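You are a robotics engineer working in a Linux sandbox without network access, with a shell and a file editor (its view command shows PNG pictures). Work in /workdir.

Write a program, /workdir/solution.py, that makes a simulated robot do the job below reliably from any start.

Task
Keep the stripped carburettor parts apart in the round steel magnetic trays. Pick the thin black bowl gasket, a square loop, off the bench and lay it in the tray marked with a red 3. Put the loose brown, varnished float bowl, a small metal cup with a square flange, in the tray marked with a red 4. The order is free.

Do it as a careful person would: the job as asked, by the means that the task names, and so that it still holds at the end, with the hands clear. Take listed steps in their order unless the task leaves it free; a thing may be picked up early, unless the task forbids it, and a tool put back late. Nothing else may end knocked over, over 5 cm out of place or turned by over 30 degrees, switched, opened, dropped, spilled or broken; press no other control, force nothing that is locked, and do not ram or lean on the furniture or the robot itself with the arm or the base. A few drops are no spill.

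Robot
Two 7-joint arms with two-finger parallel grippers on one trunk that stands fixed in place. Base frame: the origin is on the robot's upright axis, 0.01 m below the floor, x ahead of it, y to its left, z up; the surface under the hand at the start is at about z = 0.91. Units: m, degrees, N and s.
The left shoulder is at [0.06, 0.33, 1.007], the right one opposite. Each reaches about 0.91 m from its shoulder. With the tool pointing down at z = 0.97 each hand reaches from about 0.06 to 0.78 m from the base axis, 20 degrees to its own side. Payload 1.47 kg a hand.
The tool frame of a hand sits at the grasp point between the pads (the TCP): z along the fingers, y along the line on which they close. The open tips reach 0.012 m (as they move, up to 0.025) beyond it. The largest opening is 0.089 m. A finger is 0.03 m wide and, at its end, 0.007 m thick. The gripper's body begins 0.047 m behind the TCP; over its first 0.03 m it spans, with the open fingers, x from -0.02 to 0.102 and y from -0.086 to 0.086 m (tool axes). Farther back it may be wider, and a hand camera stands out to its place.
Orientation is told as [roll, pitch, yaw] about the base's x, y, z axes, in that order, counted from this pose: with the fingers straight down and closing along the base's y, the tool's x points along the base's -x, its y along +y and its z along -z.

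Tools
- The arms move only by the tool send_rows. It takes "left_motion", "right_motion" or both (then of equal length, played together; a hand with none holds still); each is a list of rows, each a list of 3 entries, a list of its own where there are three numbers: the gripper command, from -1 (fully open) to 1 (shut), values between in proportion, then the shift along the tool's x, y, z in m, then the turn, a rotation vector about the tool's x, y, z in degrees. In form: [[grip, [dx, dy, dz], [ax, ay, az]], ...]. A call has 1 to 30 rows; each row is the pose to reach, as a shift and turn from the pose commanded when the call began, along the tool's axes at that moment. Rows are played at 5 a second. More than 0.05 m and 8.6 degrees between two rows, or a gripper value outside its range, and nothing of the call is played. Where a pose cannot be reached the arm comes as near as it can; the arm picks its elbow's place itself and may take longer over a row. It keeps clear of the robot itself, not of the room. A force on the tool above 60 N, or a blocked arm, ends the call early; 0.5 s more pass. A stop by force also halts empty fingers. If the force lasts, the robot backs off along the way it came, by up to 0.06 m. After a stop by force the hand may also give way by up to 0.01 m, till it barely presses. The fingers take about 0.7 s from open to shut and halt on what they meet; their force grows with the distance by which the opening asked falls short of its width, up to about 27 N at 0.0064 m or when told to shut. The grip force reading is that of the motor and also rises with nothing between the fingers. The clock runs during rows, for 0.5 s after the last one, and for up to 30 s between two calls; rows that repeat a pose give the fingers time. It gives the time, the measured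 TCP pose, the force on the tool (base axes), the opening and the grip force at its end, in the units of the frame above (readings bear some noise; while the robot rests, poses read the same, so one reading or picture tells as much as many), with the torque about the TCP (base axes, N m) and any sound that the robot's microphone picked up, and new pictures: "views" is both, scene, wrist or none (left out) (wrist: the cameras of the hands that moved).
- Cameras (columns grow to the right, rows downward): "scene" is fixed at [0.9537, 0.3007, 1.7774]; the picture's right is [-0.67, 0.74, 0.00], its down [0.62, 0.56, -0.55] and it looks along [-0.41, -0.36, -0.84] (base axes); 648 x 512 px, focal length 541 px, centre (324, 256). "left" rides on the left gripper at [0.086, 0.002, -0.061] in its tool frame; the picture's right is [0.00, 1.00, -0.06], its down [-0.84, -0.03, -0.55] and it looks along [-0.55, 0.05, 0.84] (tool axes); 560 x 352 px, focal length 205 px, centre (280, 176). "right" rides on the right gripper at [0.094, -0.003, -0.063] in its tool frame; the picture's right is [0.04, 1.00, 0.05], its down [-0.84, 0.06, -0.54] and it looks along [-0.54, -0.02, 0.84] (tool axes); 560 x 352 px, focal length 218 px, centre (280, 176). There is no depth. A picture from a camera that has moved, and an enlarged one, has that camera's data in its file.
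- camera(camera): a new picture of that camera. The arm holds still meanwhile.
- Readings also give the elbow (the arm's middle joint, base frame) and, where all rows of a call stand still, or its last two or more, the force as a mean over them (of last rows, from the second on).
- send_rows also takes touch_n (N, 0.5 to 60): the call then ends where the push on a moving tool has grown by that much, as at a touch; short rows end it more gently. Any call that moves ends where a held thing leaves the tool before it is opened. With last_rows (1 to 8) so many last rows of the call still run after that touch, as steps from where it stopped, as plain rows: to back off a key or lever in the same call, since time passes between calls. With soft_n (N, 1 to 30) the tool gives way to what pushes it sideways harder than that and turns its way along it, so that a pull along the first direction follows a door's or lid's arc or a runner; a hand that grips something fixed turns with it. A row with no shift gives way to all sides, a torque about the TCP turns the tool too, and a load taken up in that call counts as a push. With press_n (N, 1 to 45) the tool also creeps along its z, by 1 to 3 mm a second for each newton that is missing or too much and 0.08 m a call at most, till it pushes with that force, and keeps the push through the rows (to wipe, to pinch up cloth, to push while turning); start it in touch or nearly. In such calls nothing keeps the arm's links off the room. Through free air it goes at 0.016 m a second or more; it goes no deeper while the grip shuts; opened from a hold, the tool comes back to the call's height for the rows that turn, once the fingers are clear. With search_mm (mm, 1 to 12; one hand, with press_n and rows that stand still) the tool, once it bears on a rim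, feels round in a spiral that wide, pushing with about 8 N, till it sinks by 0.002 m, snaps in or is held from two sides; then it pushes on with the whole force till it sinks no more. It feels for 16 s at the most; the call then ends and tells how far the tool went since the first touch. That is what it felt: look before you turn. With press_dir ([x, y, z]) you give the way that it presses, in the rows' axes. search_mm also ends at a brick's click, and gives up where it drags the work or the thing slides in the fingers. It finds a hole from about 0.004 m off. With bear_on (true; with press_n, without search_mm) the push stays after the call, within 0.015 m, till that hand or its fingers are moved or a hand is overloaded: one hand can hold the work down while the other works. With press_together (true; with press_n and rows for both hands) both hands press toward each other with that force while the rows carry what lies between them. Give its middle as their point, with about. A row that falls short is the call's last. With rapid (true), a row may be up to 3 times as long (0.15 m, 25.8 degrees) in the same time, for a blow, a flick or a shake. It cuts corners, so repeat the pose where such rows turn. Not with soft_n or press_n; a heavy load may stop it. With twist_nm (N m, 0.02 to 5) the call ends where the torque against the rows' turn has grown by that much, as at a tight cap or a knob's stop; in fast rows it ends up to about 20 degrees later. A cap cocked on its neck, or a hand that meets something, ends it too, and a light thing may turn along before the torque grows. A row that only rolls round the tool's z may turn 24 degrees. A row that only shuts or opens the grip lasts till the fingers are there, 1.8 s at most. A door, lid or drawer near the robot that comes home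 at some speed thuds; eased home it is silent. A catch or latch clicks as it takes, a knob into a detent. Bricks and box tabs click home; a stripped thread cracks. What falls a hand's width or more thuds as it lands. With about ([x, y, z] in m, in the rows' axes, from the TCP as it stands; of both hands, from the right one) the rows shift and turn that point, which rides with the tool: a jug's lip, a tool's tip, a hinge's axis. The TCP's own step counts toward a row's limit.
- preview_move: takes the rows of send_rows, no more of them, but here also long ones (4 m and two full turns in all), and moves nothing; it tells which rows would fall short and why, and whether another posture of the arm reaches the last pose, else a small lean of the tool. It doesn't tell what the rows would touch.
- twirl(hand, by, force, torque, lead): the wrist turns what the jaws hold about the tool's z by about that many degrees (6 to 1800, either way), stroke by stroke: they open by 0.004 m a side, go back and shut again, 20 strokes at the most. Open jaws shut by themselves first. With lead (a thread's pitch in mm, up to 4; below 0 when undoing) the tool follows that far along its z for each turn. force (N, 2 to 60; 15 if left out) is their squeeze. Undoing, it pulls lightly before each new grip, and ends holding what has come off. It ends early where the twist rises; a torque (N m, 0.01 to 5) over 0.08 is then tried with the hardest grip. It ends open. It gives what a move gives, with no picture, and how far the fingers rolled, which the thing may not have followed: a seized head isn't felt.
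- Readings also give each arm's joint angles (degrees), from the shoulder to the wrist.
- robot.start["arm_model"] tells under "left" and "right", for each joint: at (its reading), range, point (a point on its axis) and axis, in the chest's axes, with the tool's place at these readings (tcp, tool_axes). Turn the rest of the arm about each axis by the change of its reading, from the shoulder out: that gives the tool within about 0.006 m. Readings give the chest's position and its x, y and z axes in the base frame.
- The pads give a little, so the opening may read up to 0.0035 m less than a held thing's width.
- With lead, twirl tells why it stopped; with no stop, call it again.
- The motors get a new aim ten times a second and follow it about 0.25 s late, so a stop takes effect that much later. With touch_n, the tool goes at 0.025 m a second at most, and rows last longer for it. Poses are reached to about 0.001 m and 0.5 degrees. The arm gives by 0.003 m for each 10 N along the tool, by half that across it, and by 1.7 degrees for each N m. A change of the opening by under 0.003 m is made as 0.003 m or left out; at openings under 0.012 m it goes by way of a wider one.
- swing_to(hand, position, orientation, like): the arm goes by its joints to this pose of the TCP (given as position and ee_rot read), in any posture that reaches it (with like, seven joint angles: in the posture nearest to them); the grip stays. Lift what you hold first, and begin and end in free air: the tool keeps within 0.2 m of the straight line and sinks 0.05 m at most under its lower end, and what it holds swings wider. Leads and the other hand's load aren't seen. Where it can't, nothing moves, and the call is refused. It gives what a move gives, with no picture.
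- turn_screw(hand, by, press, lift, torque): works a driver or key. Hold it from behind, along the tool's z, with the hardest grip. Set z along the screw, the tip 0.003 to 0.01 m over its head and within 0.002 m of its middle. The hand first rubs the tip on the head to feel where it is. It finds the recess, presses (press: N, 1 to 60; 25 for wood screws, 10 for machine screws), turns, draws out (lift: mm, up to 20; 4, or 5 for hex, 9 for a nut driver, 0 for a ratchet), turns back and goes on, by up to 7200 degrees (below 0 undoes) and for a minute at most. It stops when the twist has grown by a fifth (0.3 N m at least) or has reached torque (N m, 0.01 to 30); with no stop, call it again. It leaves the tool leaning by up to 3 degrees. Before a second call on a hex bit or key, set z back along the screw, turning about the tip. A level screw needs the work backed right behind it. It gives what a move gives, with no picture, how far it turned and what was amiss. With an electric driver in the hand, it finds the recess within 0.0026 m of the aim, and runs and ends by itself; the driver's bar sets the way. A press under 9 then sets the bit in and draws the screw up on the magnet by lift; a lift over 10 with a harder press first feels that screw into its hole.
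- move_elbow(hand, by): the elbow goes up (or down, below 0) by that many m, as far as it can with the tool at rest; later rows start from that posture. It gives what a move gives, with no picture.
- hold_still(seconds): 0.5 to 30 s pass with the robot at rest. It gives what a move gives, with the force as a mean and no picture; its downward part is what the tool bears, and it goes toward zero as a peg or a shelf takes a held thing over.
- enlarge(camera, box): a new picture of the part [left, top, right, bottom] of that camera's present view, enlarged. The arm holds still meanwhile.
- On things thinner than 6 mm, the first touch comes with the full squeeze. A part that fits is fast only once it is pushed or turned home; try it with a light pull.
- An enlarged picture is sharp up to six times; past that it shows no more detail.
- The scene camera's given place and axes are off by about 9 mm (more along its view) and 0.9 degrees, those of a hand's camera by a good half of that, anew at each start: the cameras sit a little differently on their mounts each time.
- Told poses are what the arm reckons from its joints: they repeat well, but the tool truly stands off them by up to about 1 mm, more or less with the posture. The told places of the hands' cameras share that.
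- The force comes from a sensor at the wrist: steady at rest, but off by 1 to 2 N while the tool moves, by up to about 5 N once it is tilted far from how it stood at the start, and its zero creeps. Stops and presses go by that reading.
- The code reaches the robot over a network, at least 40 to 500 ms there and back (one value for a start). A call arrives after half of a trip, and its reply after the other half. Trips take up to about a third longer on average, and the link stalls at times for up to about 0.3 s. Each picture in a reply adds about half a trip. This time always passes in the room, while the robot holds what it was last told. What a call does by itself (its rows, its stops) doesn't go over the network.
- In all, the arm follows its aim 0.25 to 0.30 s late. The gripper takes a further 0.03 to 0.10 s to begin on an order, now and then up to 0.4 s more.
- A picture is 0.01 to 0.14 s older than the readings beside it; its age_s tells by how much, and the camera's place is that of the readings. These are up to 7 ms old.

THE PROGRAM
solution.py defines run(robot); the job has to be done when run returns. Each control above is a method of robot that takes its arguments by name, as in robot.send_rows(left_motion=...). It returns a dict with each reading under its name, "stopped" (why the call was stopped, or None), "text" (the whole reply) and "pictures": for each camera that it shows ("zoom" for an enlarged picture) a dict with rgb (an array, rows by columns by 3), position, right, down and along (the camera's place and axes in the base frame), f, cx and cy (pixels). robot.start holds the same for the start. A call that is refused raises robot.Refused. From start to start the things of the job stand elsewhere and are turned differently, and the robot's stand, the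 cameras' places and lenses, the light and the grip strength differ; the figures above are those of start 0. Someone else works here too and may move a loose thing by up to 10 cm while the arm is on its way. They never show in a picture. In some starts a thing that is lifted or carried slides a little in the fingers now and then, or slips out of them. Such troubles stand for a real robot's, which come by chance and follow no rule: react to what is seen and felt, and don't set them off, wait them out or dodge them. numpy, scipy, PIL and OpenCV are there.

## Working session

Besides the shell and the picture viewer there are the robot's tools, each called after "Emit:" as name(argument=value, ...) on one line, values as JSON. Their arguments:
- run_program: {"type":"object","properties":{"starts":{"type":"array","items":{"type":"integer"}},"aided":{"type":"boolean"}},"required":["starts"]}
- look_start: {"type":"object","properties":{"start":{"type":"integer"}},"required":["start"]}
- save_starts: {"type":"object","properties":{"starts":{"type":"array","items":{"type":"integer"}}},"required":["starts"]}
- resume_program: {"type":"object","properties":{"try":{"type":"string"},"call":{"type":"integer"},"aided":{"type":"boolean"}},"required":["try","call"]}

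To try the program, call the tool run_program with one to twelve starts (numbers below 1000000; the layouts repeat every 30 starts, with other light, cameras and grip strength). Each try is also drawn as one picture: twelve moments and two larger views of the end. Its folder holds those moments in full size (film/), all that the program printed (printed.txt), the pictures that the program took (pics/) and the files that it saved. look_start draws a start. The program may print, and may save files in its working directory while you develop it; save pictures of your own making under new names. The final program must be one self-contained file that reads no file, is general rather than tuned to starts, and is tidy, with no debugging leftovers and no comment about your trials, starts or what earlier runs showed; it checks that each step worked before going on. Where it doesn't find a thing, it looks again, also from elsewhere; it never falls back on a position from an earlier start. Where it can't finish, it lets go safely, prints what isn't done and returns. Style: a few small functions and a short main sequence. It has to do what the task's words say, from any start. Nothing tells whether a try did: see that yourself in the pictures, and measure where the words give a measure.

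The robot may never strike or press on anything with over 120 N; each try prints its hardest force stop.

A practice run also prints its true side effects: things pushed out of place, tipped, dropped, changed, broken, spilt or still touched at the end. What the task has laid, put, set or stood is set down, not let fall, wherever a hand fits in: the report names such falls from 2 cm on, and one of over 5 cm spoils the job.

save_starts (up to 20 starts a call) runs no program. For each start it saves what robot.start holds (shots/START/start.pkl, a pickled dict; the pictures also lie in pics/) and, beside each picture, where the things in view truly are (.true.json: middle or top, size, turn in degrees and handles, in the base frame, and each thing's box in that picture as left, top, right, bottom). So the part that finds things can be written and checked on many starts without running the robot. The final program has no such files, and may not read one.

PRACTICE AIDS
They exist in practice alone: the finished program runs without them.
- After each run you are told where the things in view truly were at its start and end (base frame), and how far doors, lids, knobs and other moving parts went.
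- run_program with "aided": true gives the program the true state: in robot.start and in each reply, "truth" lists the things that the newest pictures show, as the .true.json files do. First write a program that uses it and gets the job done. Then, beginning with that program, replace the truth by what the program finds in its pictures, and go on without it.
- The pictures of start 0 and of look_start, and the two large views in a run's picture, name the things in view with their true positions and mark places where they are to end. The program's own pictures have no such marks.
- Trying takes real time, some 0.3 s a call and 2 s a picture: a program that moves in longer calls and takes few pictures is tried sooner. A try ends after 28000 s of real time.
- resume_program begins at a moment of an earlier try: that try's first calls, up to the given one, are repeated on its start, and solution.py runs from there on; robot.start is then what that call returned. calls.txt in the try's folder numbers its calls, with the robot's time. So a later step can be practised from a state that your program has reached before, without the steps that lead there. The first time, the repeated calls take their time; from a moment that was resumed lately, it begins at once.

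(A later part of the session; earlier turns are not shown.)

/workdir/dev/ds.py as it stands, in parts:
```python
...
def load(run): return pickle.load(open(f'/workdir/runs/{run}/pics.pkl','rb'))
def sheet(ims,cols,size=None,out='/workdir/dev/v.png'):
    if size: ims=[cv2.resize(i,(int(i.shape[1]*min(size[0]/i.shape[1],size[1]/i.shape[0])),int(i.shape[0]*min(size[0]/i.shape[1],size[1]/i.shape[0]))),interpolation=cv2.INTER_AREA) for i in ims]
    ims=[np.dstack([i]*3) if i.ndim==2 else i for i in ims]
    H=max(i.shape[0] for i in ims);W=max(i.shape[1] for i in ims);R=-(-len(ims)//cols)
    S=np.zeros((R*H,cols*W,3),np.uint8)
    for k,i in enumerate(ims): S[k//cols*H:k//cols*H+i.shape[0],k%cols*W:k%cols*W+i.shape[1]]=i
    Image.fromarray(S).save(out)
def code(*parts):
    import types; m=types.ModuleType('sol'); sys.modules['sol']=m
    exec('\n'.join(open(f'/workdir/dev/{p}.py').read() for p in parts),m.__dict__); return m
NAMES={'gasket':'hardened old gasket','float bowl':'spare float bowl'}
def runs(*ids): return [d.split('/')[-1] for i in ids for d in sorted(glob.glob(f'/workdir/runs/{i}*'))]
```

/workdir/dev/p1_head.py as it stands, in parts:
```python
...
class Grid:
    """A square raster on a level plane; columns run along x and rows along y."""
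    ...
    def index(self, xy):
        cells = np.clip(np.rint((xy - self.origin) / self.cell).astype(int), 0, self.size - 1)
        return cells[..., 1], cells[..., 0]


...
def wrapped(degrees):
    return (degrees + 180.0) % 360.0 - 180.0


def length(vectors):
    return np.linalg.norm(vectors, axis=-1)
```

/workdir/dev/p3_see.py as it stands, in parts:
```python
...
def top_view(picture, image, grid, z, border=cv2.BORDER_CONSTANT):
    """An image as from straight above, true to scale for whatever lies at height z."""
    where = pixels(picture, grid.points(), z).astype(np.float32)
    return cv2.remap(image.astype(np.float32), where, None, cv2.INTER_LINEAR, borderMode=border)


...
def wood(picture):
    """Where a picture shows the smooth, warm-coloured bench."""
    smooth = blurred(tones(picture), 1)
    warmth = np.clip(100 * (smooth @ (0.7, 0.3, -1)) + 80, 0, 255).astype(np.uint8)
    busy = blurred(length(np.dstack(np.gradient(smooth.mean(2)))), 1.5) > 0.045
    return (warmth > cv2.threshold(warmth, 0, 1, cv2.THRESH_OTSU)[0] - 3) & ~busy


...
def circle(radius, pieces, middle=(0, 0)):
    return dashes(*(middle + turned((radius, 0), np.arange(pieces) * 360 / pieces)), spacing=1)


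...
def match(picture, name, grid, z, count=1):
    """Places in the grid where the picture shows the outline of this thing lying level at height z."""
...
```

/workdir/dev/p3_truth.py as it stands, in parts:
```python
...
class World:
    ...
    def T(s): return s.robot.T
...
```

```bash
cd /workdir && cat dev/p4_plan.py dev/p5_act.py dev/p9_spy.py
```

```text
# ---------------------------------------------------------------- planning

@dataclass
class Grip:
    """A way to hold a part. Its middle lies at `offset` (ahead, left) from the TCP and its foot `depth` below."""
    heading: float
    lean: float
    offset: tuple
    depth: float
    opening: float
    widths: tuple
    cost: float = 0.0

    def pose_at(self, spot, heading):
        return np.array([*(spot.xy - turned(self.offset, heading)), spot.z + self.depth, heading, self.lean])

    def hand_points(self):
        """Points on the underside of the hand and wrist, as (ahead, left, up) from the TCP."""
        finger = self.opening / 2 + 0.012
        bars = [(x, y, z) for x in (-0.018, 0.018) for y, z in ((finger, -0.02), (finger + 0.03, -0.05))]
        bars += [(0.11, 0.02, -0.05), (-0.053, 0.02, -0.073), (-0.056, 0.02, -0.113), (-0.025, 0.05, -0.1),
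                 (-0.035, 0.055, -0.15), (-0.095, 0.09, -0.215), (-0.125, 0.09, -0.245)]
        points = [(x, y * share, z) for x, y, z in bars for share in (-1, -0.5, 0, 0.5, 1)]
        return points @ tool_axes(0, self.lean).T

    def load_points(self):
        rim = np.add(self.offset, [(x, y) for x in (-0.037, 0, 0.037) for y in (-0.04, 0, 0.04)])
        return np.c_[rim, np.full(len(rim), -self.depth)]


@dataclass
class Plan:
    arm: Arm
    grip: Grip
    pick: np.ndarray
    place: np.ndarray
    goal: Seen
    carry: np.ndarray = None


def grips(name, part):
    """The gasket is pinched by one wall with the fingers' lowest corners; the bowl is held across its cup."""
    for lean in (15, 20, 25, 30, 33, 36, 38, 40, 42):
        sin, cos = np.sin(np.radians(lean)), np.cos(np.radians(lean))
        for quarter in range(4):
            heading, across_length = part.yaw + 90 * quarter, quarter % 2
            if name == GASKET:
                ahead, aside = (0.014, 0.033) if across_length else (0.017, 0.029)
                for left in (-aside, aside):
                    yield Grip(heading, lean, (ahead + 0.0256 * sin - 0.015 * cos, left),
                               0.0256 * cos + 0.015 * sin, 0.026, (0.0012, 0.006))
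            elif across_length:
                yield Grip(heading, lean, (0.014 * sin, 0), 0.034, FULL_OPENING, (0.058, 0.070))
            else:
                yield Grip(heading, lean, (0.014 * sin, 0), 0.034, FULL_OPENING, (0.049, 0.062), cost=1.5)


def clear_height(poses, points, heights):
    """The lowest TCP height at which none of the points is inside the height map."""
    xy = poses[..., None, :2] + turned(points[:, :2], poses[..., None, 3])
    return (heights[WORK.index(xy)] - points[:, 2]).max(-1)


def strain(arm, poses):
    """How awkward poses are for the arm: stretched, folded up or twisted."""
    back = 0.247 * np.sin(np.radians(poses[..., 4:]))
    wrist_out = length(poses[..., :2] - back * turned((1, 0), poses[..., 3]) - arm.shoulder[:2])
    stretch = arm.stretch(poses)
    return (20 * np.maximum(stretch - 0.62, 0) + 250 * np.maximum(stretch - WRIST_REACH, 0)
            + 100 * np.maximum(0.32 - wrist_out, 0) ** 2 + ((poses[..., 3] - arm.bearing(poses)) / 110) ** 4)


def pose_cost(arm, grip, poses, maps, reach):
    """Strain, plus a charge for coming near things; infinite where the hand does not fit."""
    tight, *wider = (clear_height(poses, grip.hand_points(), heights) - poses[..., 2] for heights in maps)
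    cost = strain(arm, poses) + sum(np.clip(40 * (overlap + 0.025), 0, 1.5) for overlap in wider)
    return np.where((tight > -0.003) | (arm.stretch(poses) > reach), np.inf, cost)


def route(plan, heights, bench):
    """A smooth way from pick to place that keeps the part low, going round things rather than over them."""
    t = np.linspace(0, 1, 37)[:, None]
    blend = np.hstack([(1 - t) ** 3, 3 * t * (1 - t) ** 2, 3 * t ** 2 * (1 - t), t ** 3])
    load = plan.grip.load_points()
    points = np.vstack([plan.grip.hand_points() - (0, 0, 0.008), load])
    best, random = np.linspace(plan.pick, plan.place, 4), np.random.default_rng(0)
    for spread in (1, 0.5, 0.25, 0.1):
        controls = np.repeat(best[None], 300, 0)
        controls[1:, 1:3] += spread * random.normal(size=(299, 2, 5)) * (0.2, 0.25, 0, 30, 0)
        ways = blend @ controls
        ways[..., 2] = ndimage.grey_dilation(np.maximum(
            clear_height(ways, points, heights) + 0.013, bench + plan.grip.depth + 0.035),
            structure=[[-0.02, -0.01, 0, 0, 0, -0.01, -0.02]], mode="nearest")
        beneath = clear_height(ways, load, heights) - plan.grip.depth - bench
        risk = 1 + 15 * (ways[..., 2] - plan.grip.depth - bench) + 60 * beneath
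        steps = length(np.gradient(ways[..., :4] * (1, 1, 1, 0.002), axis=1))
        winner = np.argmin((steps * risk).sum(1) + strain(plan.arm, ways).mean(1))
        best = controls[winner]
    return ways[winner]


def approach(plan, bench):
    """The way from where the hand is to the pose above the part from which it takes a close look."""
    here, hover = plan.arm.pose(), plan.pick + 0.075 * UP
    if length(here[:2] - hover[:2]) < 0.03 and length(here[3:] - hover[3:]) < 15:
        return [hover]
    over = np.linspace(here, hover, 5)
    over[:, 2] = np.maximum(over[:, 2], bench + 0.2)
    return [*over, hover]


def make_plan(world, name, part, goal):
    """The easiest way for one hand to take the part to the goal, or None."""
    maps = [world.heights(name, margin) for margin in (0.005, 0.015, 0.03)]
    options = []
    for grip in grips(name, part):
        for arm in world.arms:
            pick = grip.pose_at(part, arm.unwound(grip.heading, part.xy))
            places = np.array([grip.pose_at(goal, arm.bearing(goal.xy) + turn) for turn in range(-80, 81, 8)])
            costs = pose_cost(arm, grip, places, maps, WRIST_REACH + 0.012) + np.abs(places[:, 3] - pick[3]) / 200
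            away = min(length((arm.pose() - pick) * (10, 10, 0, 0.02, 0.02)), 0.5)
            cost = costs.min() + pose_cost(arm, grip, pick, maps, WRIST_REACH) + grip.cost + away
            if np.isfinite(cost):
                options.append((cost + abs(grip.lean - 25) / 50, Plan(arm, grip, pick, places[costs.argmin()], goal)))
    for _, plan in sorted(options, key=lambda option: option[0])[:40]:
        way = [*approach(plan, world.bench), plan.pick]
        if plan.arm.can_follow(way):
            plan.carry = route(plan, maps[1], world.bench)
            if plan.arm.can_follow([*way, *plan.carry[::2], plan.place]):
                return plan
    return None


# ---------------------------------------------------------------- handling

def line_up(world, name, part):
    """Bring a hand over the part, and plan anew until a close look shows it where the plan has it."""
    for _ in range(5):
        plan = (make_plan(world, name, part, world.trays[TRAY_OF[name]])
                or make_plan(world, name, part, world.free_spot(name)))
        if plan is None:
            raise Failed("no hand can get at it")
        world.park(but=plan.arm)
        plan.arm.go(*approach(plan, world.bench))
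        planned, part = part, world.look(plan.arm.side, name, part.xy)
        if part is None:
            raise Failed("it is not where it was seen")
        turn = wrapped(2 * (part.yaw - planned.yaw)) / 2
        if length(part.xy - planned.xy) < 0.008 and abs(turn) < 6:
            plan.pick = plan.grip.pose_at(part, plan.pick[3] + turn)
            return plan
    raise Failed("it does not stay in one place")


def touch_down(arm, pose, doubt):
    """Sink until something bears the hand; that is expected within `doubt` of the pose's height."""
    if not arm.move(pose + (doubt + 0.003) * UP, touch_n=4):
        for force in (2, 3.5):
            if not arm.move(pose - (doubt + 0.008) * UP, step=0.002, touch_n=force):
                raise Failed("nothing was felt under the hand")
            if arm.pose()[2] < pose[2] + doubt:
                break


def holding(plan):
    return plan.grip.widths[0] < plan.arm.read("width") < plan.grip.widths[1]


def pick_up(world, name, plan):
    arm, grip = plan.arm, plan.grip
    arm.set_opening(grip.opening)
    arm.go(plan.pick + 0.055 * UP)
    if name == GASKET:
        touch_down(arm, plan.pick, world.doubt)
        world.felt(arm.pose()[2] - plan.pick[2])
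        arm.go(arm.pose() - 0.0015 * UP)
    else:
        arm.go(plan.pick, touch_n=4)
    arm.set_opening(0)
    if not holding(plan):
        raise Failed("the fingers did not close on it properly")


def carry(plan):
    plan.arm.go(np.r_[plan.pick[:2], plan.carry[0, 2], plan.pick[3:]], step=0.008)
    plan.arm.go(*plan.carry[1:], step=0.03)
    if plan.arm.read("width") < plan.grip.widths[0] / 2:
        raise Failed("it slipped out on the way")


def set_down(world, name, plan):
    arm, goal = plan.arm, plan.goal
    if goal is world.trays[TRAY_OF[name]]:
        goal = world.check_tray(arm.side, TRAY_OF[name])
    place = plan.grip.pose_at(Seen(goal.xy, world.support(goal.xy)), plan.place[3])
    arm.go(np.r_[place[:2], arm.pose()[2:]], step=0.02)
    touch_down(arm, place, world.doubt)
    let_go(arm)


def let_go(arm):
    """Open just enough to free the part, and open wide only above it."""
    arm.set_opening(arm.read("width") + 0.013)
    arm.move(arm.pose() + 0.075 * UP, step=0.015)
    arm.set_opening(FULL_OPENING)


def back_off(world, arm):
    """After a failed step: set down whatever is still held and get the open hand clear."""
    if arm.grip > 0.9 and arm.read("width") > 0.001:
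        pose = arm.pose()
        if pose[2] > world.support(pose[:2]) + 0.036:
            arm.move(pose + (world.bench - pose[2]) * UP, touch_n=2.5)
    if arm.grip > -1:
        let_go(arm)
    arm.rise(world.bench + 0.12)


def stow(world, name):
    """Move a part until it is seen lying in its tray."""
    for _ in range(4):
        try:
            part = world.find(name)
            if part is None or world.in_tray(name):
                return
            plan = line_up(world, name, part)
            pick_up(world, name, plan)
            carry(plan)
            set_down(world, name, plan)
        except (Failed, world.robot.Refused) as reason:
            print(f"{name}: {reason}")
            for arm in world.arms:
                back_off(world, arm)


def run(robot):
    world = World(robot)
    world.survey()
    for name in TRAY_OF:
        stow(world, name)
    world.park()


# ---- development wrapper
import sys,pickle,time,traceback,inspect
class Spy:
    def __init__(s,r):
        s.r=r; s.start=r.start; s.Refused=r.Refused; s.T={}; s.tag='start'; s.pics=[]; s.n=0; s.last={}; s.state=r.start; s.note('start',{},r.start)
    def note(s,name,kw,out):
        for t in out.get('truth',[]): s.T[t['name']]=t
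        who='/'.join(f.function for f in inspect.stack(0)[2:7][::-1] if f.function not in('run','_run','stow','go','move','<module>','_run_code','_run_module_as_main','__init__'))
        for c,p in (out.get('pictures') or {}).items():
            s.pics.append(dict(n=s.n,tag=s.tag,who=who,cam=kw.get('camera',c),zoom=c=='zoom',pic=p,T=dict(s.T),trays=[t for t in out.get('truth',[]) if t['name']=='magnetic tray'],state={k:v for k,v in (out if 'left_position' in out else s.state).items() if k.startswith(('left_','right_'))}))
        if 'left_position' in out:
            s.state=out
            h=kw.get('hand') or ('left' if 'left_motion' in kw else 'right')
            ex=' '.join(f'!!{k}:{str(v)[:110]}' for k,v in out.items() if not k.startswith(('left_','right_','chest','stopped')) and 'joints allow' not in k and k not in('text','truth','pictures','time_s','arm_model') and v)
            st=out['stopped'] or ''; st='TOUCH' if 'as much as was asked' in st else ('!!'+st[:100] if st else '')
            print(f'  #{s.n} {out["time_s"]} {who} {h[0]}',len(kw.get(h+'_motion',[])),*[out[f'{h}_{k}'] for k in('position','ee_rot','wrist_force','width','joint angles')],'elb',out[h+'_elbow'][2],st,ex)
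        if name=='preview_move' and 'short' in out['text']: print(f'  #{s.n} preview',out['text'][:170])
        for n in('hardened old gasket','spare float bowl','magnetic tray 3','magnetic tray 4','carburettor bank'):
            t=s.T.get(n)
            if t:
                v=(t.get('centre',t.get('top')),t['yaw'],t.get('tilt'))
                if s.last.get(n)!=v: print('      T',n[-6:],*v); s.last[n]=v
    def __getattr__(s,name):
        def call(**kw):
            s.n+=1
            try: out=getattr(s.r,name)(**kw)
            except s.Refused as e: print(f'  #{s.n} !!REFUSED',name,e); raise
            s.note(name,kw,out); return out
        return call
_run=run; _mp=make_plan
def make_plan(w,n,p,g):
    t=time.process_time(); P=_mp(w,n,p,g)
    print('PLAN',n,p.xy.round(3),round(float(p.yaw)),*( (P.arm.side,'lean',P.grip.lean,'head',round(P.pick[3]),round(P.place[3]),'gc',P.grip.cost,'goal',g.xy.round(3),'str',P.arm.stretch(P.place).round(3),'maxlift',(P.carry[:,2].max()-P.pick[2]).round(3)) if P else ('NONE',)),'cpu',round(time.process_time()-t,1))
    return P
def run(robot):
    o=sys.stdout; sys.stdout=open('log.txt','w',buffering=1); s=Spy(robot)
    try: _run(s)
    except Exception: print(traceback.format_exc()); print('CRASH',file=o)
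    finally: pickle.dump(s.pics,open('pics.pkl','wb')); sys.stdout=o
```

```bash
cd /workdir && cat dev/ds.py dev/t1.py dev/sum.sh dev/lg.sh dev/dist.py; df -h . | tail -1
```

```text
import pickle,sys,numpy as np,cv2,glob
sys.path.insert(0,'/workdir/dev')
from PIL import Image
def load(run): return pickle.load(open(f'/workdir/runs/{run}/pics.pkl','rb'))
def sheet(ims,cols,size=None,out='/workdir/dev/v.png'):
    if size: ims=[cv2.resize(i,(int(i.shape[1]*min(size[0]/i.shape[1],size[1]/i.shape[0])),int(i.shape[0]*min(size[0]/i.shape[1],size[1]/i.shape[0]))),interpolation=cv2.INTER_AREA) for i in ims]
    ims=[np.dstack([i]*3) if i.ndim==2 else i for i in ims]
    H=max(i.shape[0] for i in ims);W=max(i.shape[1] for i in ims);R=-(-len(ims)//cols)
    S=np.zeros((R*H,cols*W,3),np.uint8)
    for k,i in enumerate(ims): S[k//cols*H:k//cols*H+i.shape[0],k%cols*W:k%cols*W+i.shape[1]]=i
    Image.fromarray(S).save(out)
def code(*parts):
    import types; m=types.ModuleType('sol'); sys.modules['sol']=m
    exec('\n'.join(open(f'/workdir/dev/{p}.py').read() for p in parts),m.__dict__); return m
NAMES={'gasket':'hardened old gasket','float bowl':'spare float bowl'}
def runs(*ids): return [d.split('/')[-1] for i in ids for d in sorted(glob.glob(f'/workdir/runs/{i}*'))]
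from ds import *
import time
S=code('p1_head','p3_see')
G=S.Grid((.55,.05),.45,.002)
for r in runs('018'):
    P=[p for p in load(r) if p['tag'] in('near','far','survey')]; T=P[-1]['T']; t0=time.time()
    for name in NAMES:
        xy=np.array(T[NAMES[name]]['centre'][:2]); o=[]
        for p in P:
            c=S.match(p['pic'],name,G,.9,6); k=[i for i,s in enumerate(c) if S.length(s.xy-xy)<.035]
            f=max(s.score for s in c if S.length(s.xy-xy)>=.035)
            o.append((f'{k[0]}:{100*c[k[0]].score:2.0f}' if k else '-   ')+f'/{100*f:2.0f}')
        print(r[-3:],name[:3],' '.join(o),end=' || ')
    print(round(time.time()-t0))
for d in /workdir/runs/$1_*; do echo "== $d"; grep -E -v '^  +(#|T)' $d/log.txt; grep '!!' $d/log.txt | sed -E 's/ \[.*elb//' | cut -c1-200; echo "previews short: $(grep -c preview $d/log.txt) minelb $(grep -o 'elb [0-9.]*' $d/log.txt | sort | head -1)"; done
# usage: lg.sh RUNDIR from to  (call numbers)
awk -v a="#$2" -v b="#$3" '$1 ~ /^#/ {n=substr($1,2)+0} n>=substr(a,2)+0 && n<=substr(b,2)+0' /workdir/runs/$1/log.txt | sed -E 's/ \[[-0-9., ]*\] elb [0-9.]*//; s/, /,/g; s/; the comm.*//' | cut -c1-190
# things that moved between truth reports while not being handled
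import sys,glob,re,numpy as np
for f in sorted(glob.glob(f'/workdir/runs/{sys.argv[1]}_*/log.txt')):
    last={};call=''
    for l in open(f):
        if l.startswith('  #'): call=' '.join(l.split()[:3])
        m=re.match(r'\s+T (.{6}) \[(.*?)\] (\S+)',l)
        if m:
            v=np.array(eval(m[2]))
            if m[1] in last and np.linalg.norm(v-last[m[1]])>.012 and ('tray' in m[1] or not re.search('carry|set_down',call)): print(f.split('/')[-2],call,m[1],last[m[1]],'->',v)
            last[m[1]]=v
/dev/vda        252G  2.5G   79G   3% /
```

```bash
cd /workdir/dev && python -c "
from ds import *
P=load('018_start301')
for i,p in enumerate(P): print(i,p['tag'],p['cam'],p['zoom'],p['pic']['rgb'].shape)
sheet([p['pic']['rgb'] for p in P if p['tag'] in ('near','far','survey')]+[P[0]['pic']['rgb']],3)
"
```

```text
0 start scene False (512, 648, 3)
1 start right False (352, 560, 3)
2 start left False (352, 560, 3)
3 near left False (352, 560, 3)
4 zfloat bowl left True (352, 560, 3)
5 near right False (352, 560, 3)
6 zfloat bowl right True (352, 560, 3)
7 far left False (352, 560, 3)
8 ztray3 left True (352, 560, 3)
9 ztray4 left True (352, 560, 3)
10 ztrayx left True (352, 560, 3)
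11 far right False (352, 560, 3)
12 ztray3 right True (352, 560, 3)
13 ztray4 right True (352, 560, 3)
14 ztrayx right True (352, 560, 3)
15 survey left False (352, 560, 3)
16 zfloat bowl left True (352, 560, 3)
17 survey right False (352, 560, 3)
18 zfloat bowl right True (352, 560, 3)
19 survey scene False (512, 648, 3)
20 ztray3 scene True (512, 648, 3)
21 ztray4 scene True (512, 648, 3)
22 ztrayx scene True (512, 648, 3)
23 zfloat bowl scene True (512, 648, 3)
24 hover gasket left False (352, 560, 3)
25 overtray3 left False (352, 560, 3)
26 after gasket left False (352, 560, 3)
27 after gasket scene False (512, 648, 3)
28 after float bowl left False (352, 560, 3)
29 after float bowl scene False (512, 648, 3)
30 hover float bowl right False (352, 560, 3)
31 overtray4 right False (352, 560, 3)
32 after float bowl right False (352, 560, 3)
33 after float bowl scene False (512, 648, 3)
```

View /workdir/dev/v.png

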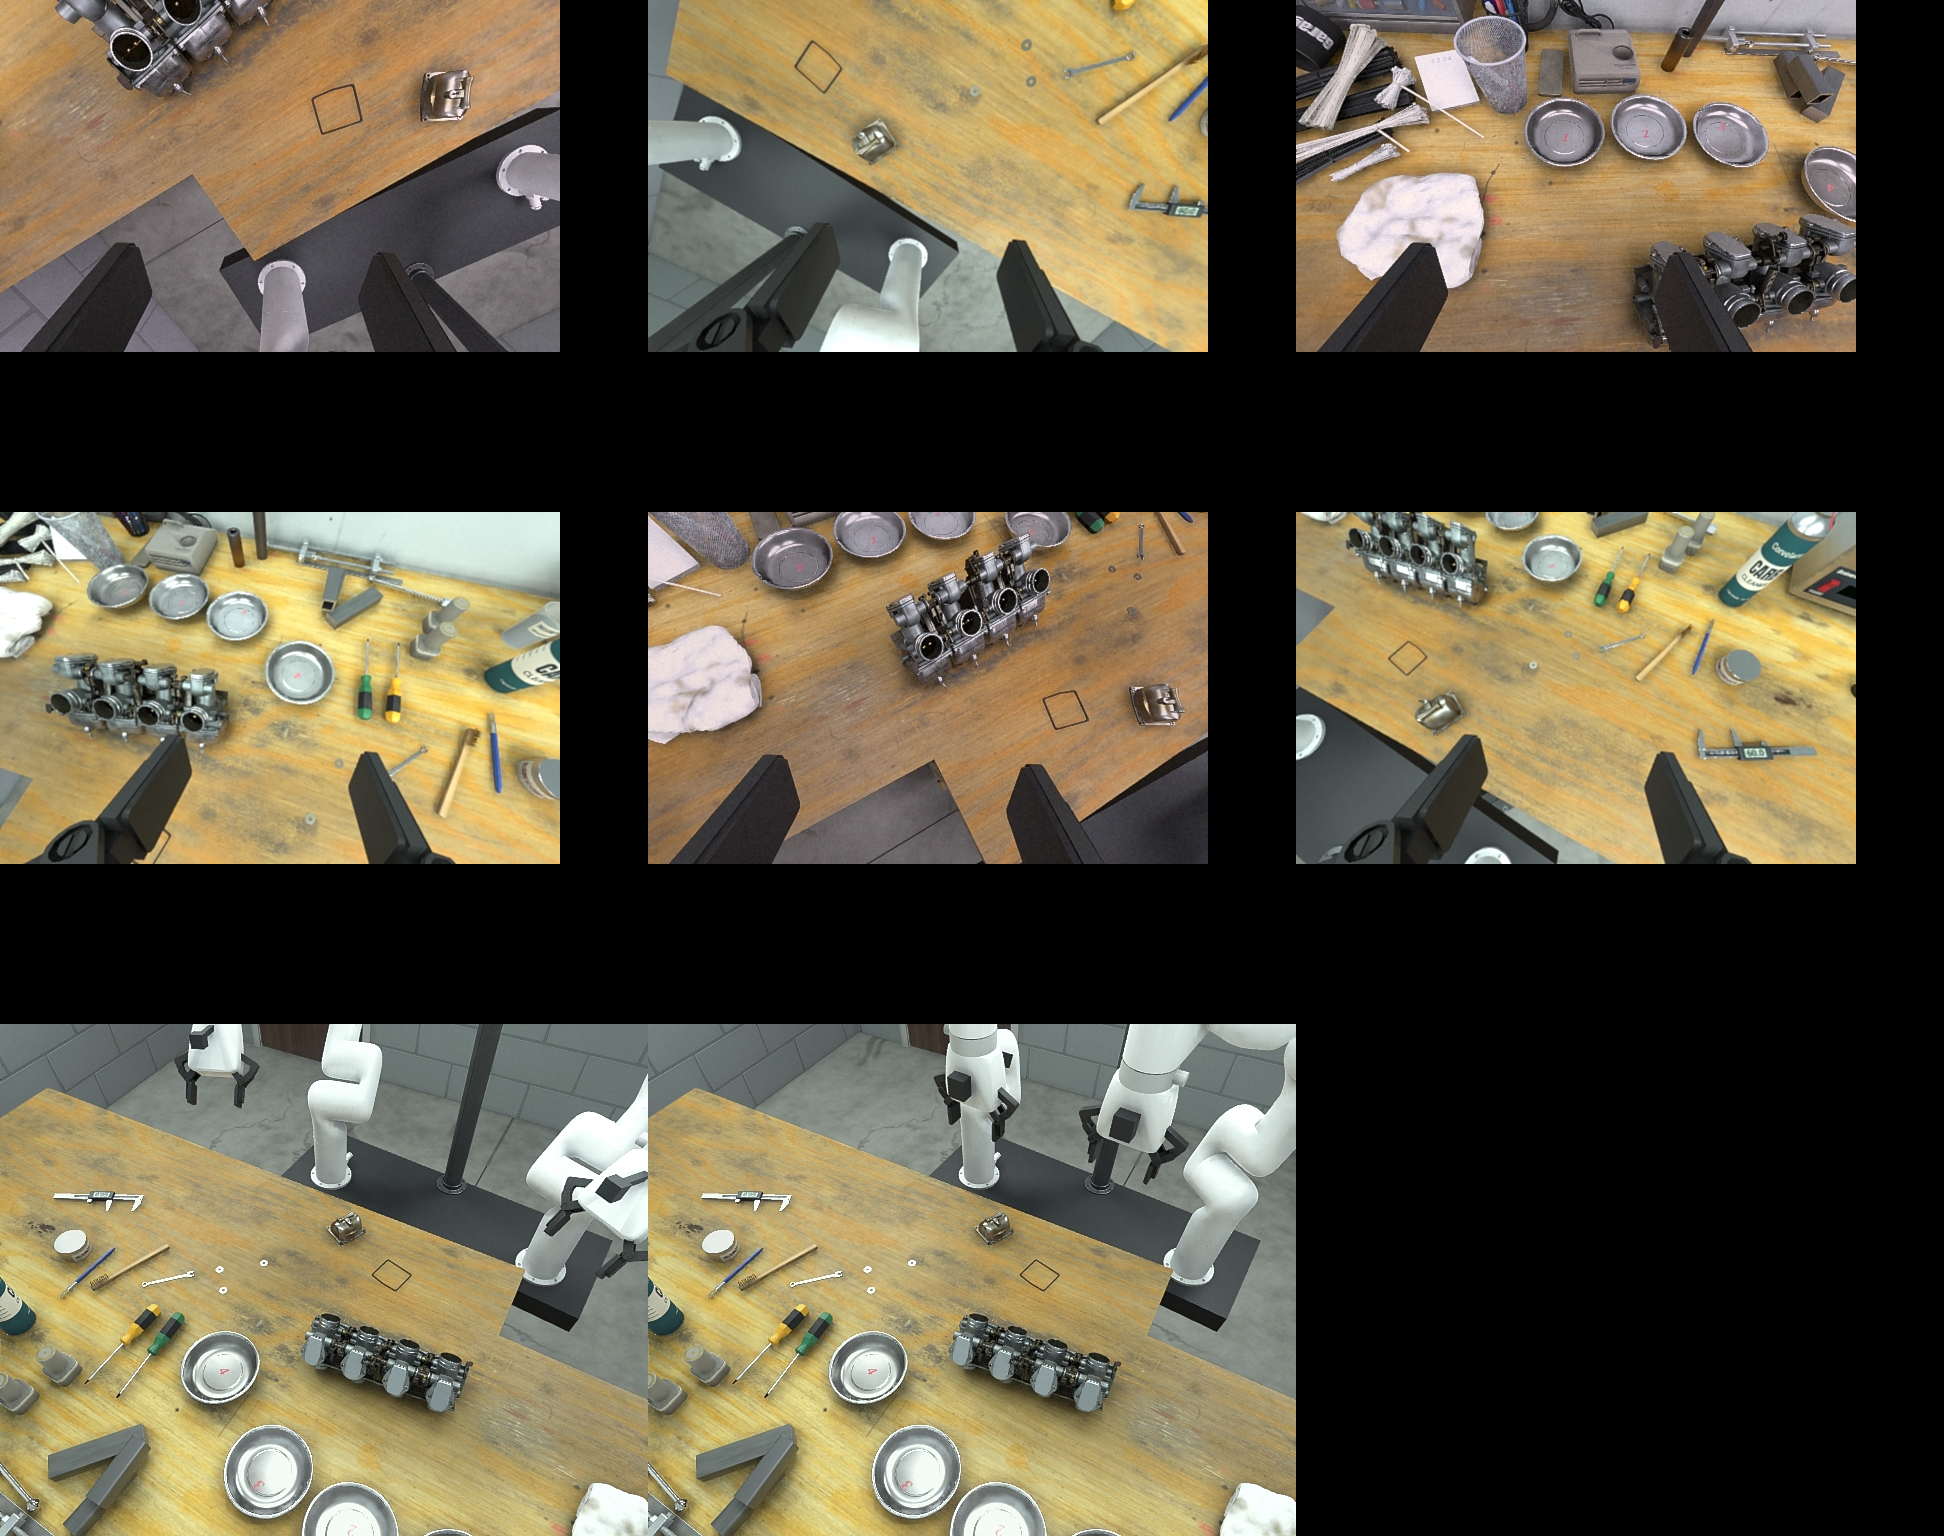

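```bash
cd /workdir/dev && cat > t2.py <<'E'
from ds import *
S=code('p1_head','p3_see')
ims=[]
for r in runs('018'):
    P=[p for p in load(r) if p['tag'] in('near','far','survey') and p['cam']!='scene']; T=P[-1]['T']
    G=S.Grid((.6,.1),.55,.0025)
    W=[S.top_view(p['pic'],S.wood(p['pic']),G,.9) for p in P]
    V=[S.top_view(p['pic'],np.ones(p['pic']['rgb'].shape[:2]),G,.9) for p in P]
    im=np.dstack([(np.max(W,0)*200+np.max(V,0)*55).astype(np.uint8)]*3)
    for n,c in(('spare float bowl',(255,0,0)),('hardened old gasket',(0,160,0)),('carburettor bank',(0,0,255))):
        i,j=G.index(np.array(T[n]['centre'][:2])); cv2.circle(im,(int(j),int(i)),3,c,-1)
    ims.append(im)
sheet(ims,4)
E
python t2.py
```

```text
(no output)
```

View /workdir/dev/v.png

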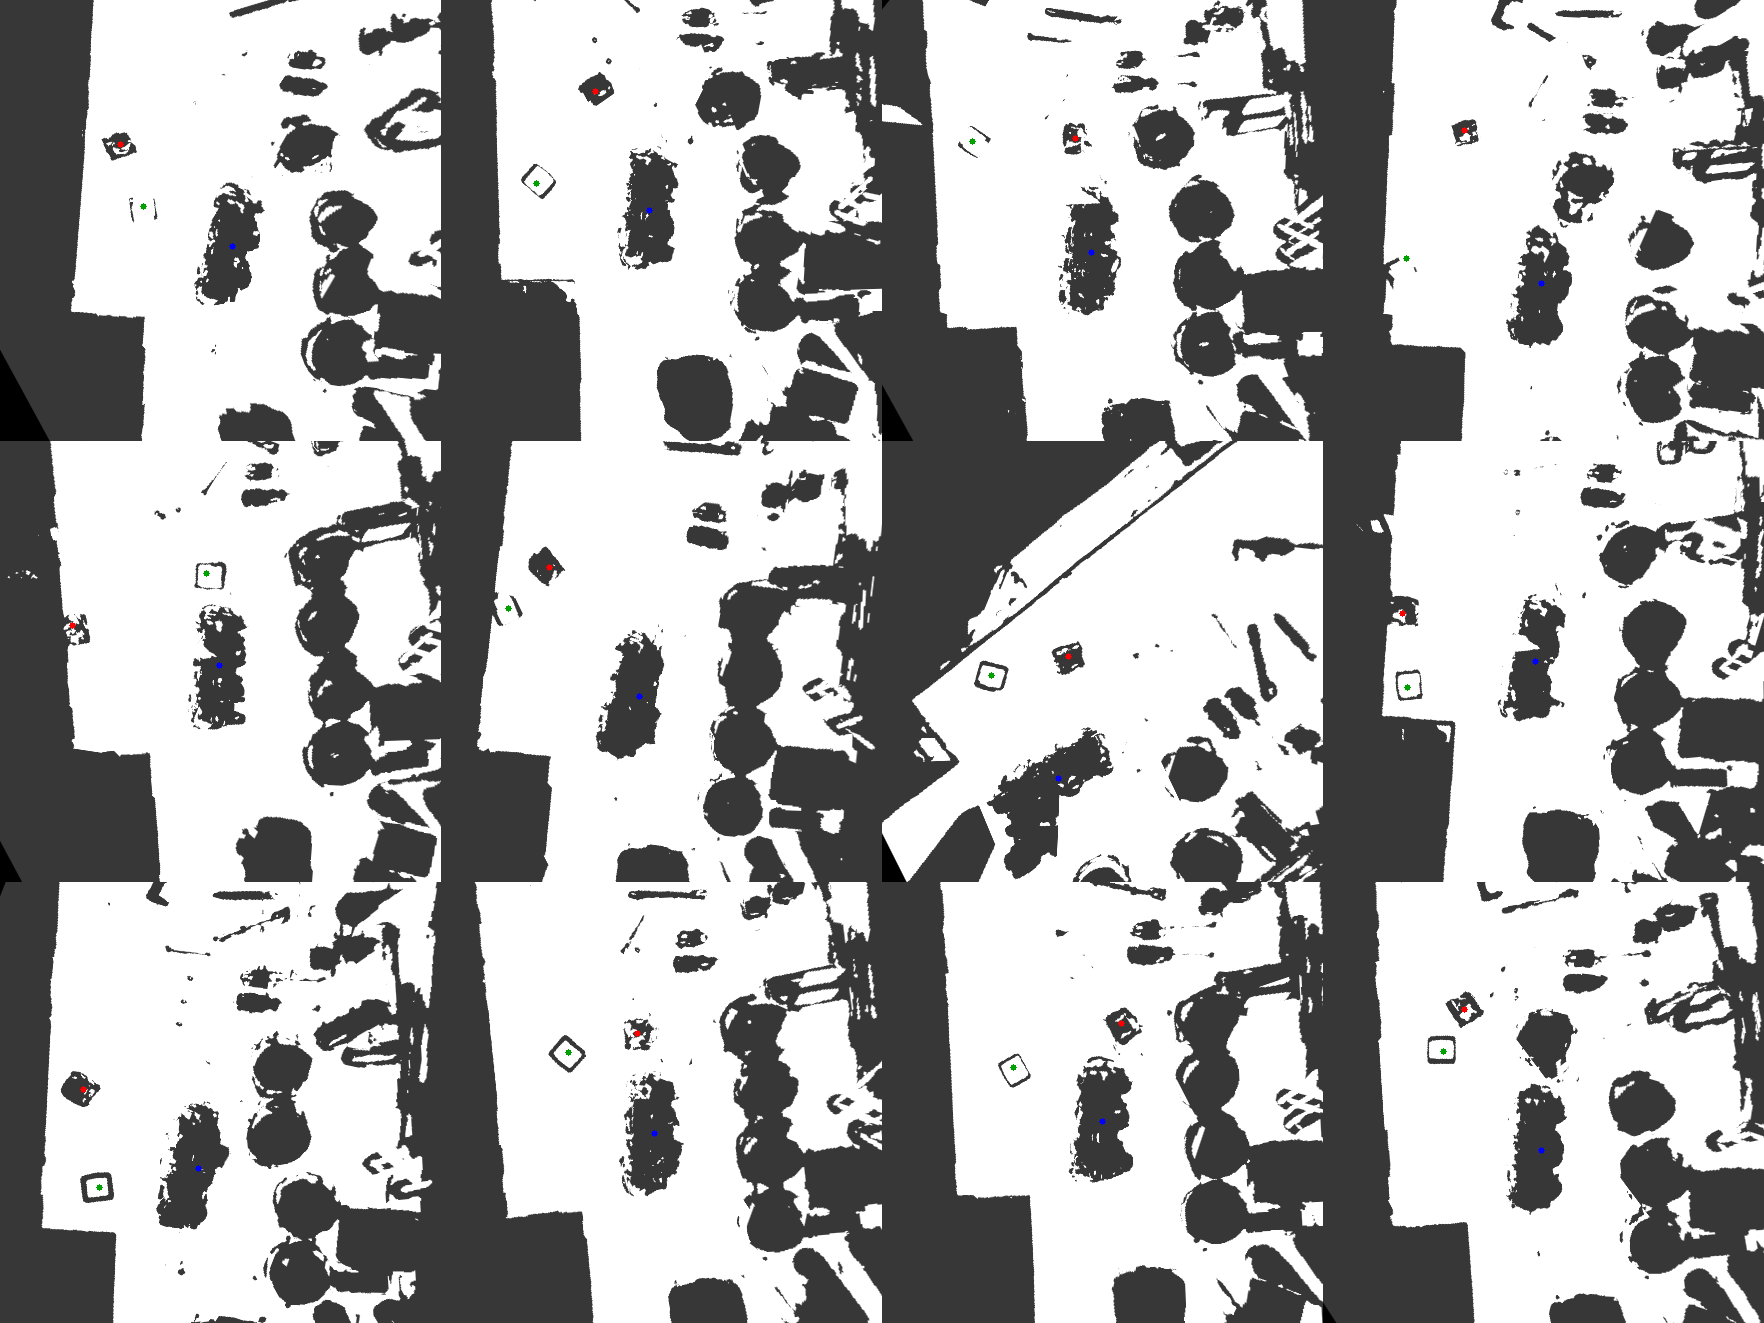

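```bash
cd /workdir/dev && cat > t3.py <<'E'
from ds import *
import time
S=code('p1_head','p3_see')
def best(p,name,xy,zs,half=.1):
    return max((S.match(p,name,S.Grid(xy,half,.001),z)[0] for z in zs),key=lambda s:s.score)
for r in runs('018'):
    P=load(r); o=[]; t0=time.time()
    for p in P:
        for name in NAMES:
            if p['tag'] in('z'+name,'hover '+name):
                t=p['T'][NAMES[name]]; xy=np.array(t['centre'][:2])
                s=best(p['pic'],name,xy,[.9] if p['zoom'] else np.arange(.885,.916,.005))
                o.append(f"{'z' if p['zoom'] else 'H'+name[0]}{p['cam'][0]} {100*s.score:2.0f} {1000*S.length(s.xy-xy):2.0f}mm {S.wrapped(2*(s.yaw-t['yaw']))/2:3.0f}°")
    print(r[-3:],' | '.join(o),round(time.time()-t0,1))
E
python t3.py; grep -c "left the tool" ../runs/018*/log.txt
```

```text
301 zl 50  9mm  -1° | zr 38  5mm  -1° | zl 43  8mm   2° | zr 35 12mm   5° | zs 35 25mm   5° | Hgl 69  5mm  -1° | Hfr 52  1mm  -1° 4.5
302 zr 64  3mm   1° | zr 60  3mm   1° | zs 38 10mm   1° | Hgr 71  2mm   1° | Hgr 61  8mm   1° | Hfr 47  4mm   1° 5.8
303 zr 55  8mm   0° | zl 36  8mm   0° | zr 39  9mm   3° | zs 52  1mm   0° | Hgl 70  3mm   1° | Hfr 47  6mm   0° 4.3
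304 zl 47  7mm   0° | zr 50  7mm   3° | zl 60 13mm   0° | zr 46 16mm   9° | zs 40 12mm   0° | Hgl 67  6mm   0° | Hfr 50  6mm   0° 4.5
305 zl 39  7mm   1° | zr 39 14mm  -5° | zl 48  5mm   1° | zr 31 31mm  67° | zs 35 34mm  76° | Hgr 61  4mm   2° | Hfr 48  6mm   1° | Hfr 37  6mm   0° | Hfr 52  6mm   1° | Hfr 51  6mm  -2° 9.5
306 zl 48 13mm   0° | zr 58  7mm   0° | zl 39 21mm -87° | zr 59 10mm   0° | zs 46  9mm  87° | Hgl 65  8mm   1° | Hfl 69  8mm   0° 4.4
307 zl 60  4mm  -1° | zl 49  5mm   2° | zr 50  8mm -88° | zs 50 14mm  -1° | Hgl 68  4mm   0° | Hfl 51  1mm   2° 4.1
308 zl 41  4mm   1° | zr 46  9mm   1° | zl 43  6mm  -2° | zr 41  9mm -83° | zs 33 61mm   1° | Hgr 66  9mm   0° | Hfr 53  4mm   1° | Hfr  0 141mm  53° | Hfr 48  6mm  -1° 7.6
316 zl 42  6mm   1° | zr 62 10mm   1° | zl 46  6mm   1° | zs 49  8mm   1° | Hgl 70  6mm   1° | Hgl 71  4mm   1° | Hgl 48  3mm   0° | Hgl 50 12mm   0° | Hfr 63  7mm   1° 9.0
322 zr 45  4mm  -1° | zl 42  2mm  -1° | zr 43  4mm  -1° | zs 27 99mm   2° | Hgl 74  4mm   1° | Hgl 67  4mm   0° | Hgl 67  4mm  -1° | Hfr 52  0mm  -1° 7.5
328 zl 31  7mm  86° | zr 52  6mm  -1° | zs 47 32mm  -1° | Hgl 69  3mm  -1° | Hfr 54  6mm  -1° 3.9
329 zl 46  7mm   0° | zr 68  1mm   0° | zl 39  6mm -90° | zr 57 110mm -57° | zs 39 28mm   3° | Hgl 69  4mm   0° | Hfl 62  1mm   0° 4.4
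../runs/018_start301/log.txt:0
../runs/018_start302/log.txt:2
../runs/018_start303/log.txt:0
../runs/018_start304/log.txt:0
../runs/018_start305/log.txt:0
../runs/018_start306/log.txt:0
../runs/018_start307/log.txt:0
../runs/018_start308/log.txt:0
../runs/018_start316/log.txt:4
../runs/018_start322/log.txt:4
../runs/018_start328/log.txt:0
../runs/018_start329/log.txt:0
```

```bash
cd /workdir/dev && cat > t4.py <<'E'
from ds import *
import time
S=code('p1_head','p3_see')
ims=[]
for r in runs('018'):
    P=load(r); o=[]; t0=time.time()
    for p in P:
        if p['tag']=='far':
            c=S.match(p['pic'],S.TRAY,S.Grid((.75,.25),.65,.003),.9,12); k=[]
            for s in c:
                if all(S.length(s.xy-q.xy)>.12 for q in k): k.append(s)
            o.append(p['cam'][0]+' '+' '.join(f'{100*s.score:2.0f}' for s in k[:6]))
        if p['tag'].startswith(('ztray3','ztray4','overtray')) and p['cam']!='scene':
            xy=np.array(p['T']['magnetic tray '+p['tag'][-1]]['top'][:2])
            s=max((S.match(p['pic'],S.TRAY,S.Grid(xy,.19,.0015),z)[0] for z in np.arange(.885,.916,.005)),key=lambda s:s.score)
            o.append(f"{p['tag'][0]}{p['tag'][-1]}{p['cam'][0]} {100*s.score:2.0f} {1000*S.length(s.xy-xy):.0f}")
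            if p['zoom']: ims.append(S.top_view(p['pic'],p['pic']['rgb'],S.Grid(s.xy,.055,.0005),s.z+.0115)[::-1].astype(np.uint8))
    print(r[-3:],' | '.join(o),round(time.time()-t0,1))
sheet(ims,8)
E
python t4.py
```

```text
301 l 88 87 86 84 52 47 | z3l 90 0 | z4l 53 21 | r 89 83 78 71 47 36 | z3r 93 4 | z4r 93 11 | o3l 70 2 | o4r 73 8 0.8
302 l 88 86 83 54 52 43 | z3l 57 11 | r 89 88 85 83 81 39 | z3r 93 4 | z4r 89 4 | o3r 63 5 | o4r 69 8 0.6
303 l 89 84 78 76 49 47 | z3l 83 8 | z4l 42 16 | r 82 78 76 71 51 38 | z3r 91 2 | z4r 89 2 | o3l 72 7 | o4r 60 10 0.6
304 l 88 88 86 62 58 47 | z3l 90 12 | z4l 64 11 | r 90 83 71 63 37 35 | z3r 91 10 | z4r 94 8 | o3l 70 8 | o4r 59 4 0.7
305 l 88 87 83 70 47 45 | z3l 90 5 | z4l 52 156 | r 87 86 76 75 45 | z3r 92 7 | z4r 90 10 | o3r 68 6 | o4r 76 11 0.7
306 l 85 82 81 80 55 45 | z3l 88 13 | z4l 87 13 | r 87 85 85 84 74 40 | z3r 92 9 | z4r 94 8 | o3l 74 147 | o4l 76 8 0.7
307 l 92 86 59 39 31 31 | z3l 94 6 | z4l 90 3 | r 84 81 33 32 31 31 | z3r 88 3 | z4r 87 4 | o3l 76 4 | o4l 69 5 0.7
308 l 82 80 79 77 73 45 | z3l 84 3 | z4l 85 13 | r 87 80 79 79 35 35 | z3r 89 9 | z4r 84 10 | o3r 67 5 | o4r 69 3 | o4r 69 5 0.7
316 l 92 91 90 89 83 48 | z3l 93 7 | z4l 91 6 | r 91 90 88 45 42 36 | z3r 94 5 | z4r 94 7 | o3l 73 9 | o4r 57 11 0.7
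322 l 91 86 85 84 82 50 | z3l 92 2 | z4l 86 3 | r 86 86 86 76 53 44 | z3r 94 1 | z4r 93 1 | o3l 70 4 | o4r 77 5 0.6
328 l 81 81 73 48 47 44 | z3l 93 3 | z4l 60 158 | r 92 87 86 81 43 43 | z3r 95 7 | z4r 94 5 | o3l 69 2 | o4r 73 3 0.6
329 l 93 90 86 82 49 46 | z3l 93 8 | r 93 85 85 78 78 39 | z3r 95 4 | z4r 95 2 | o3l 78 2 | o4l 64 6 0.5
```

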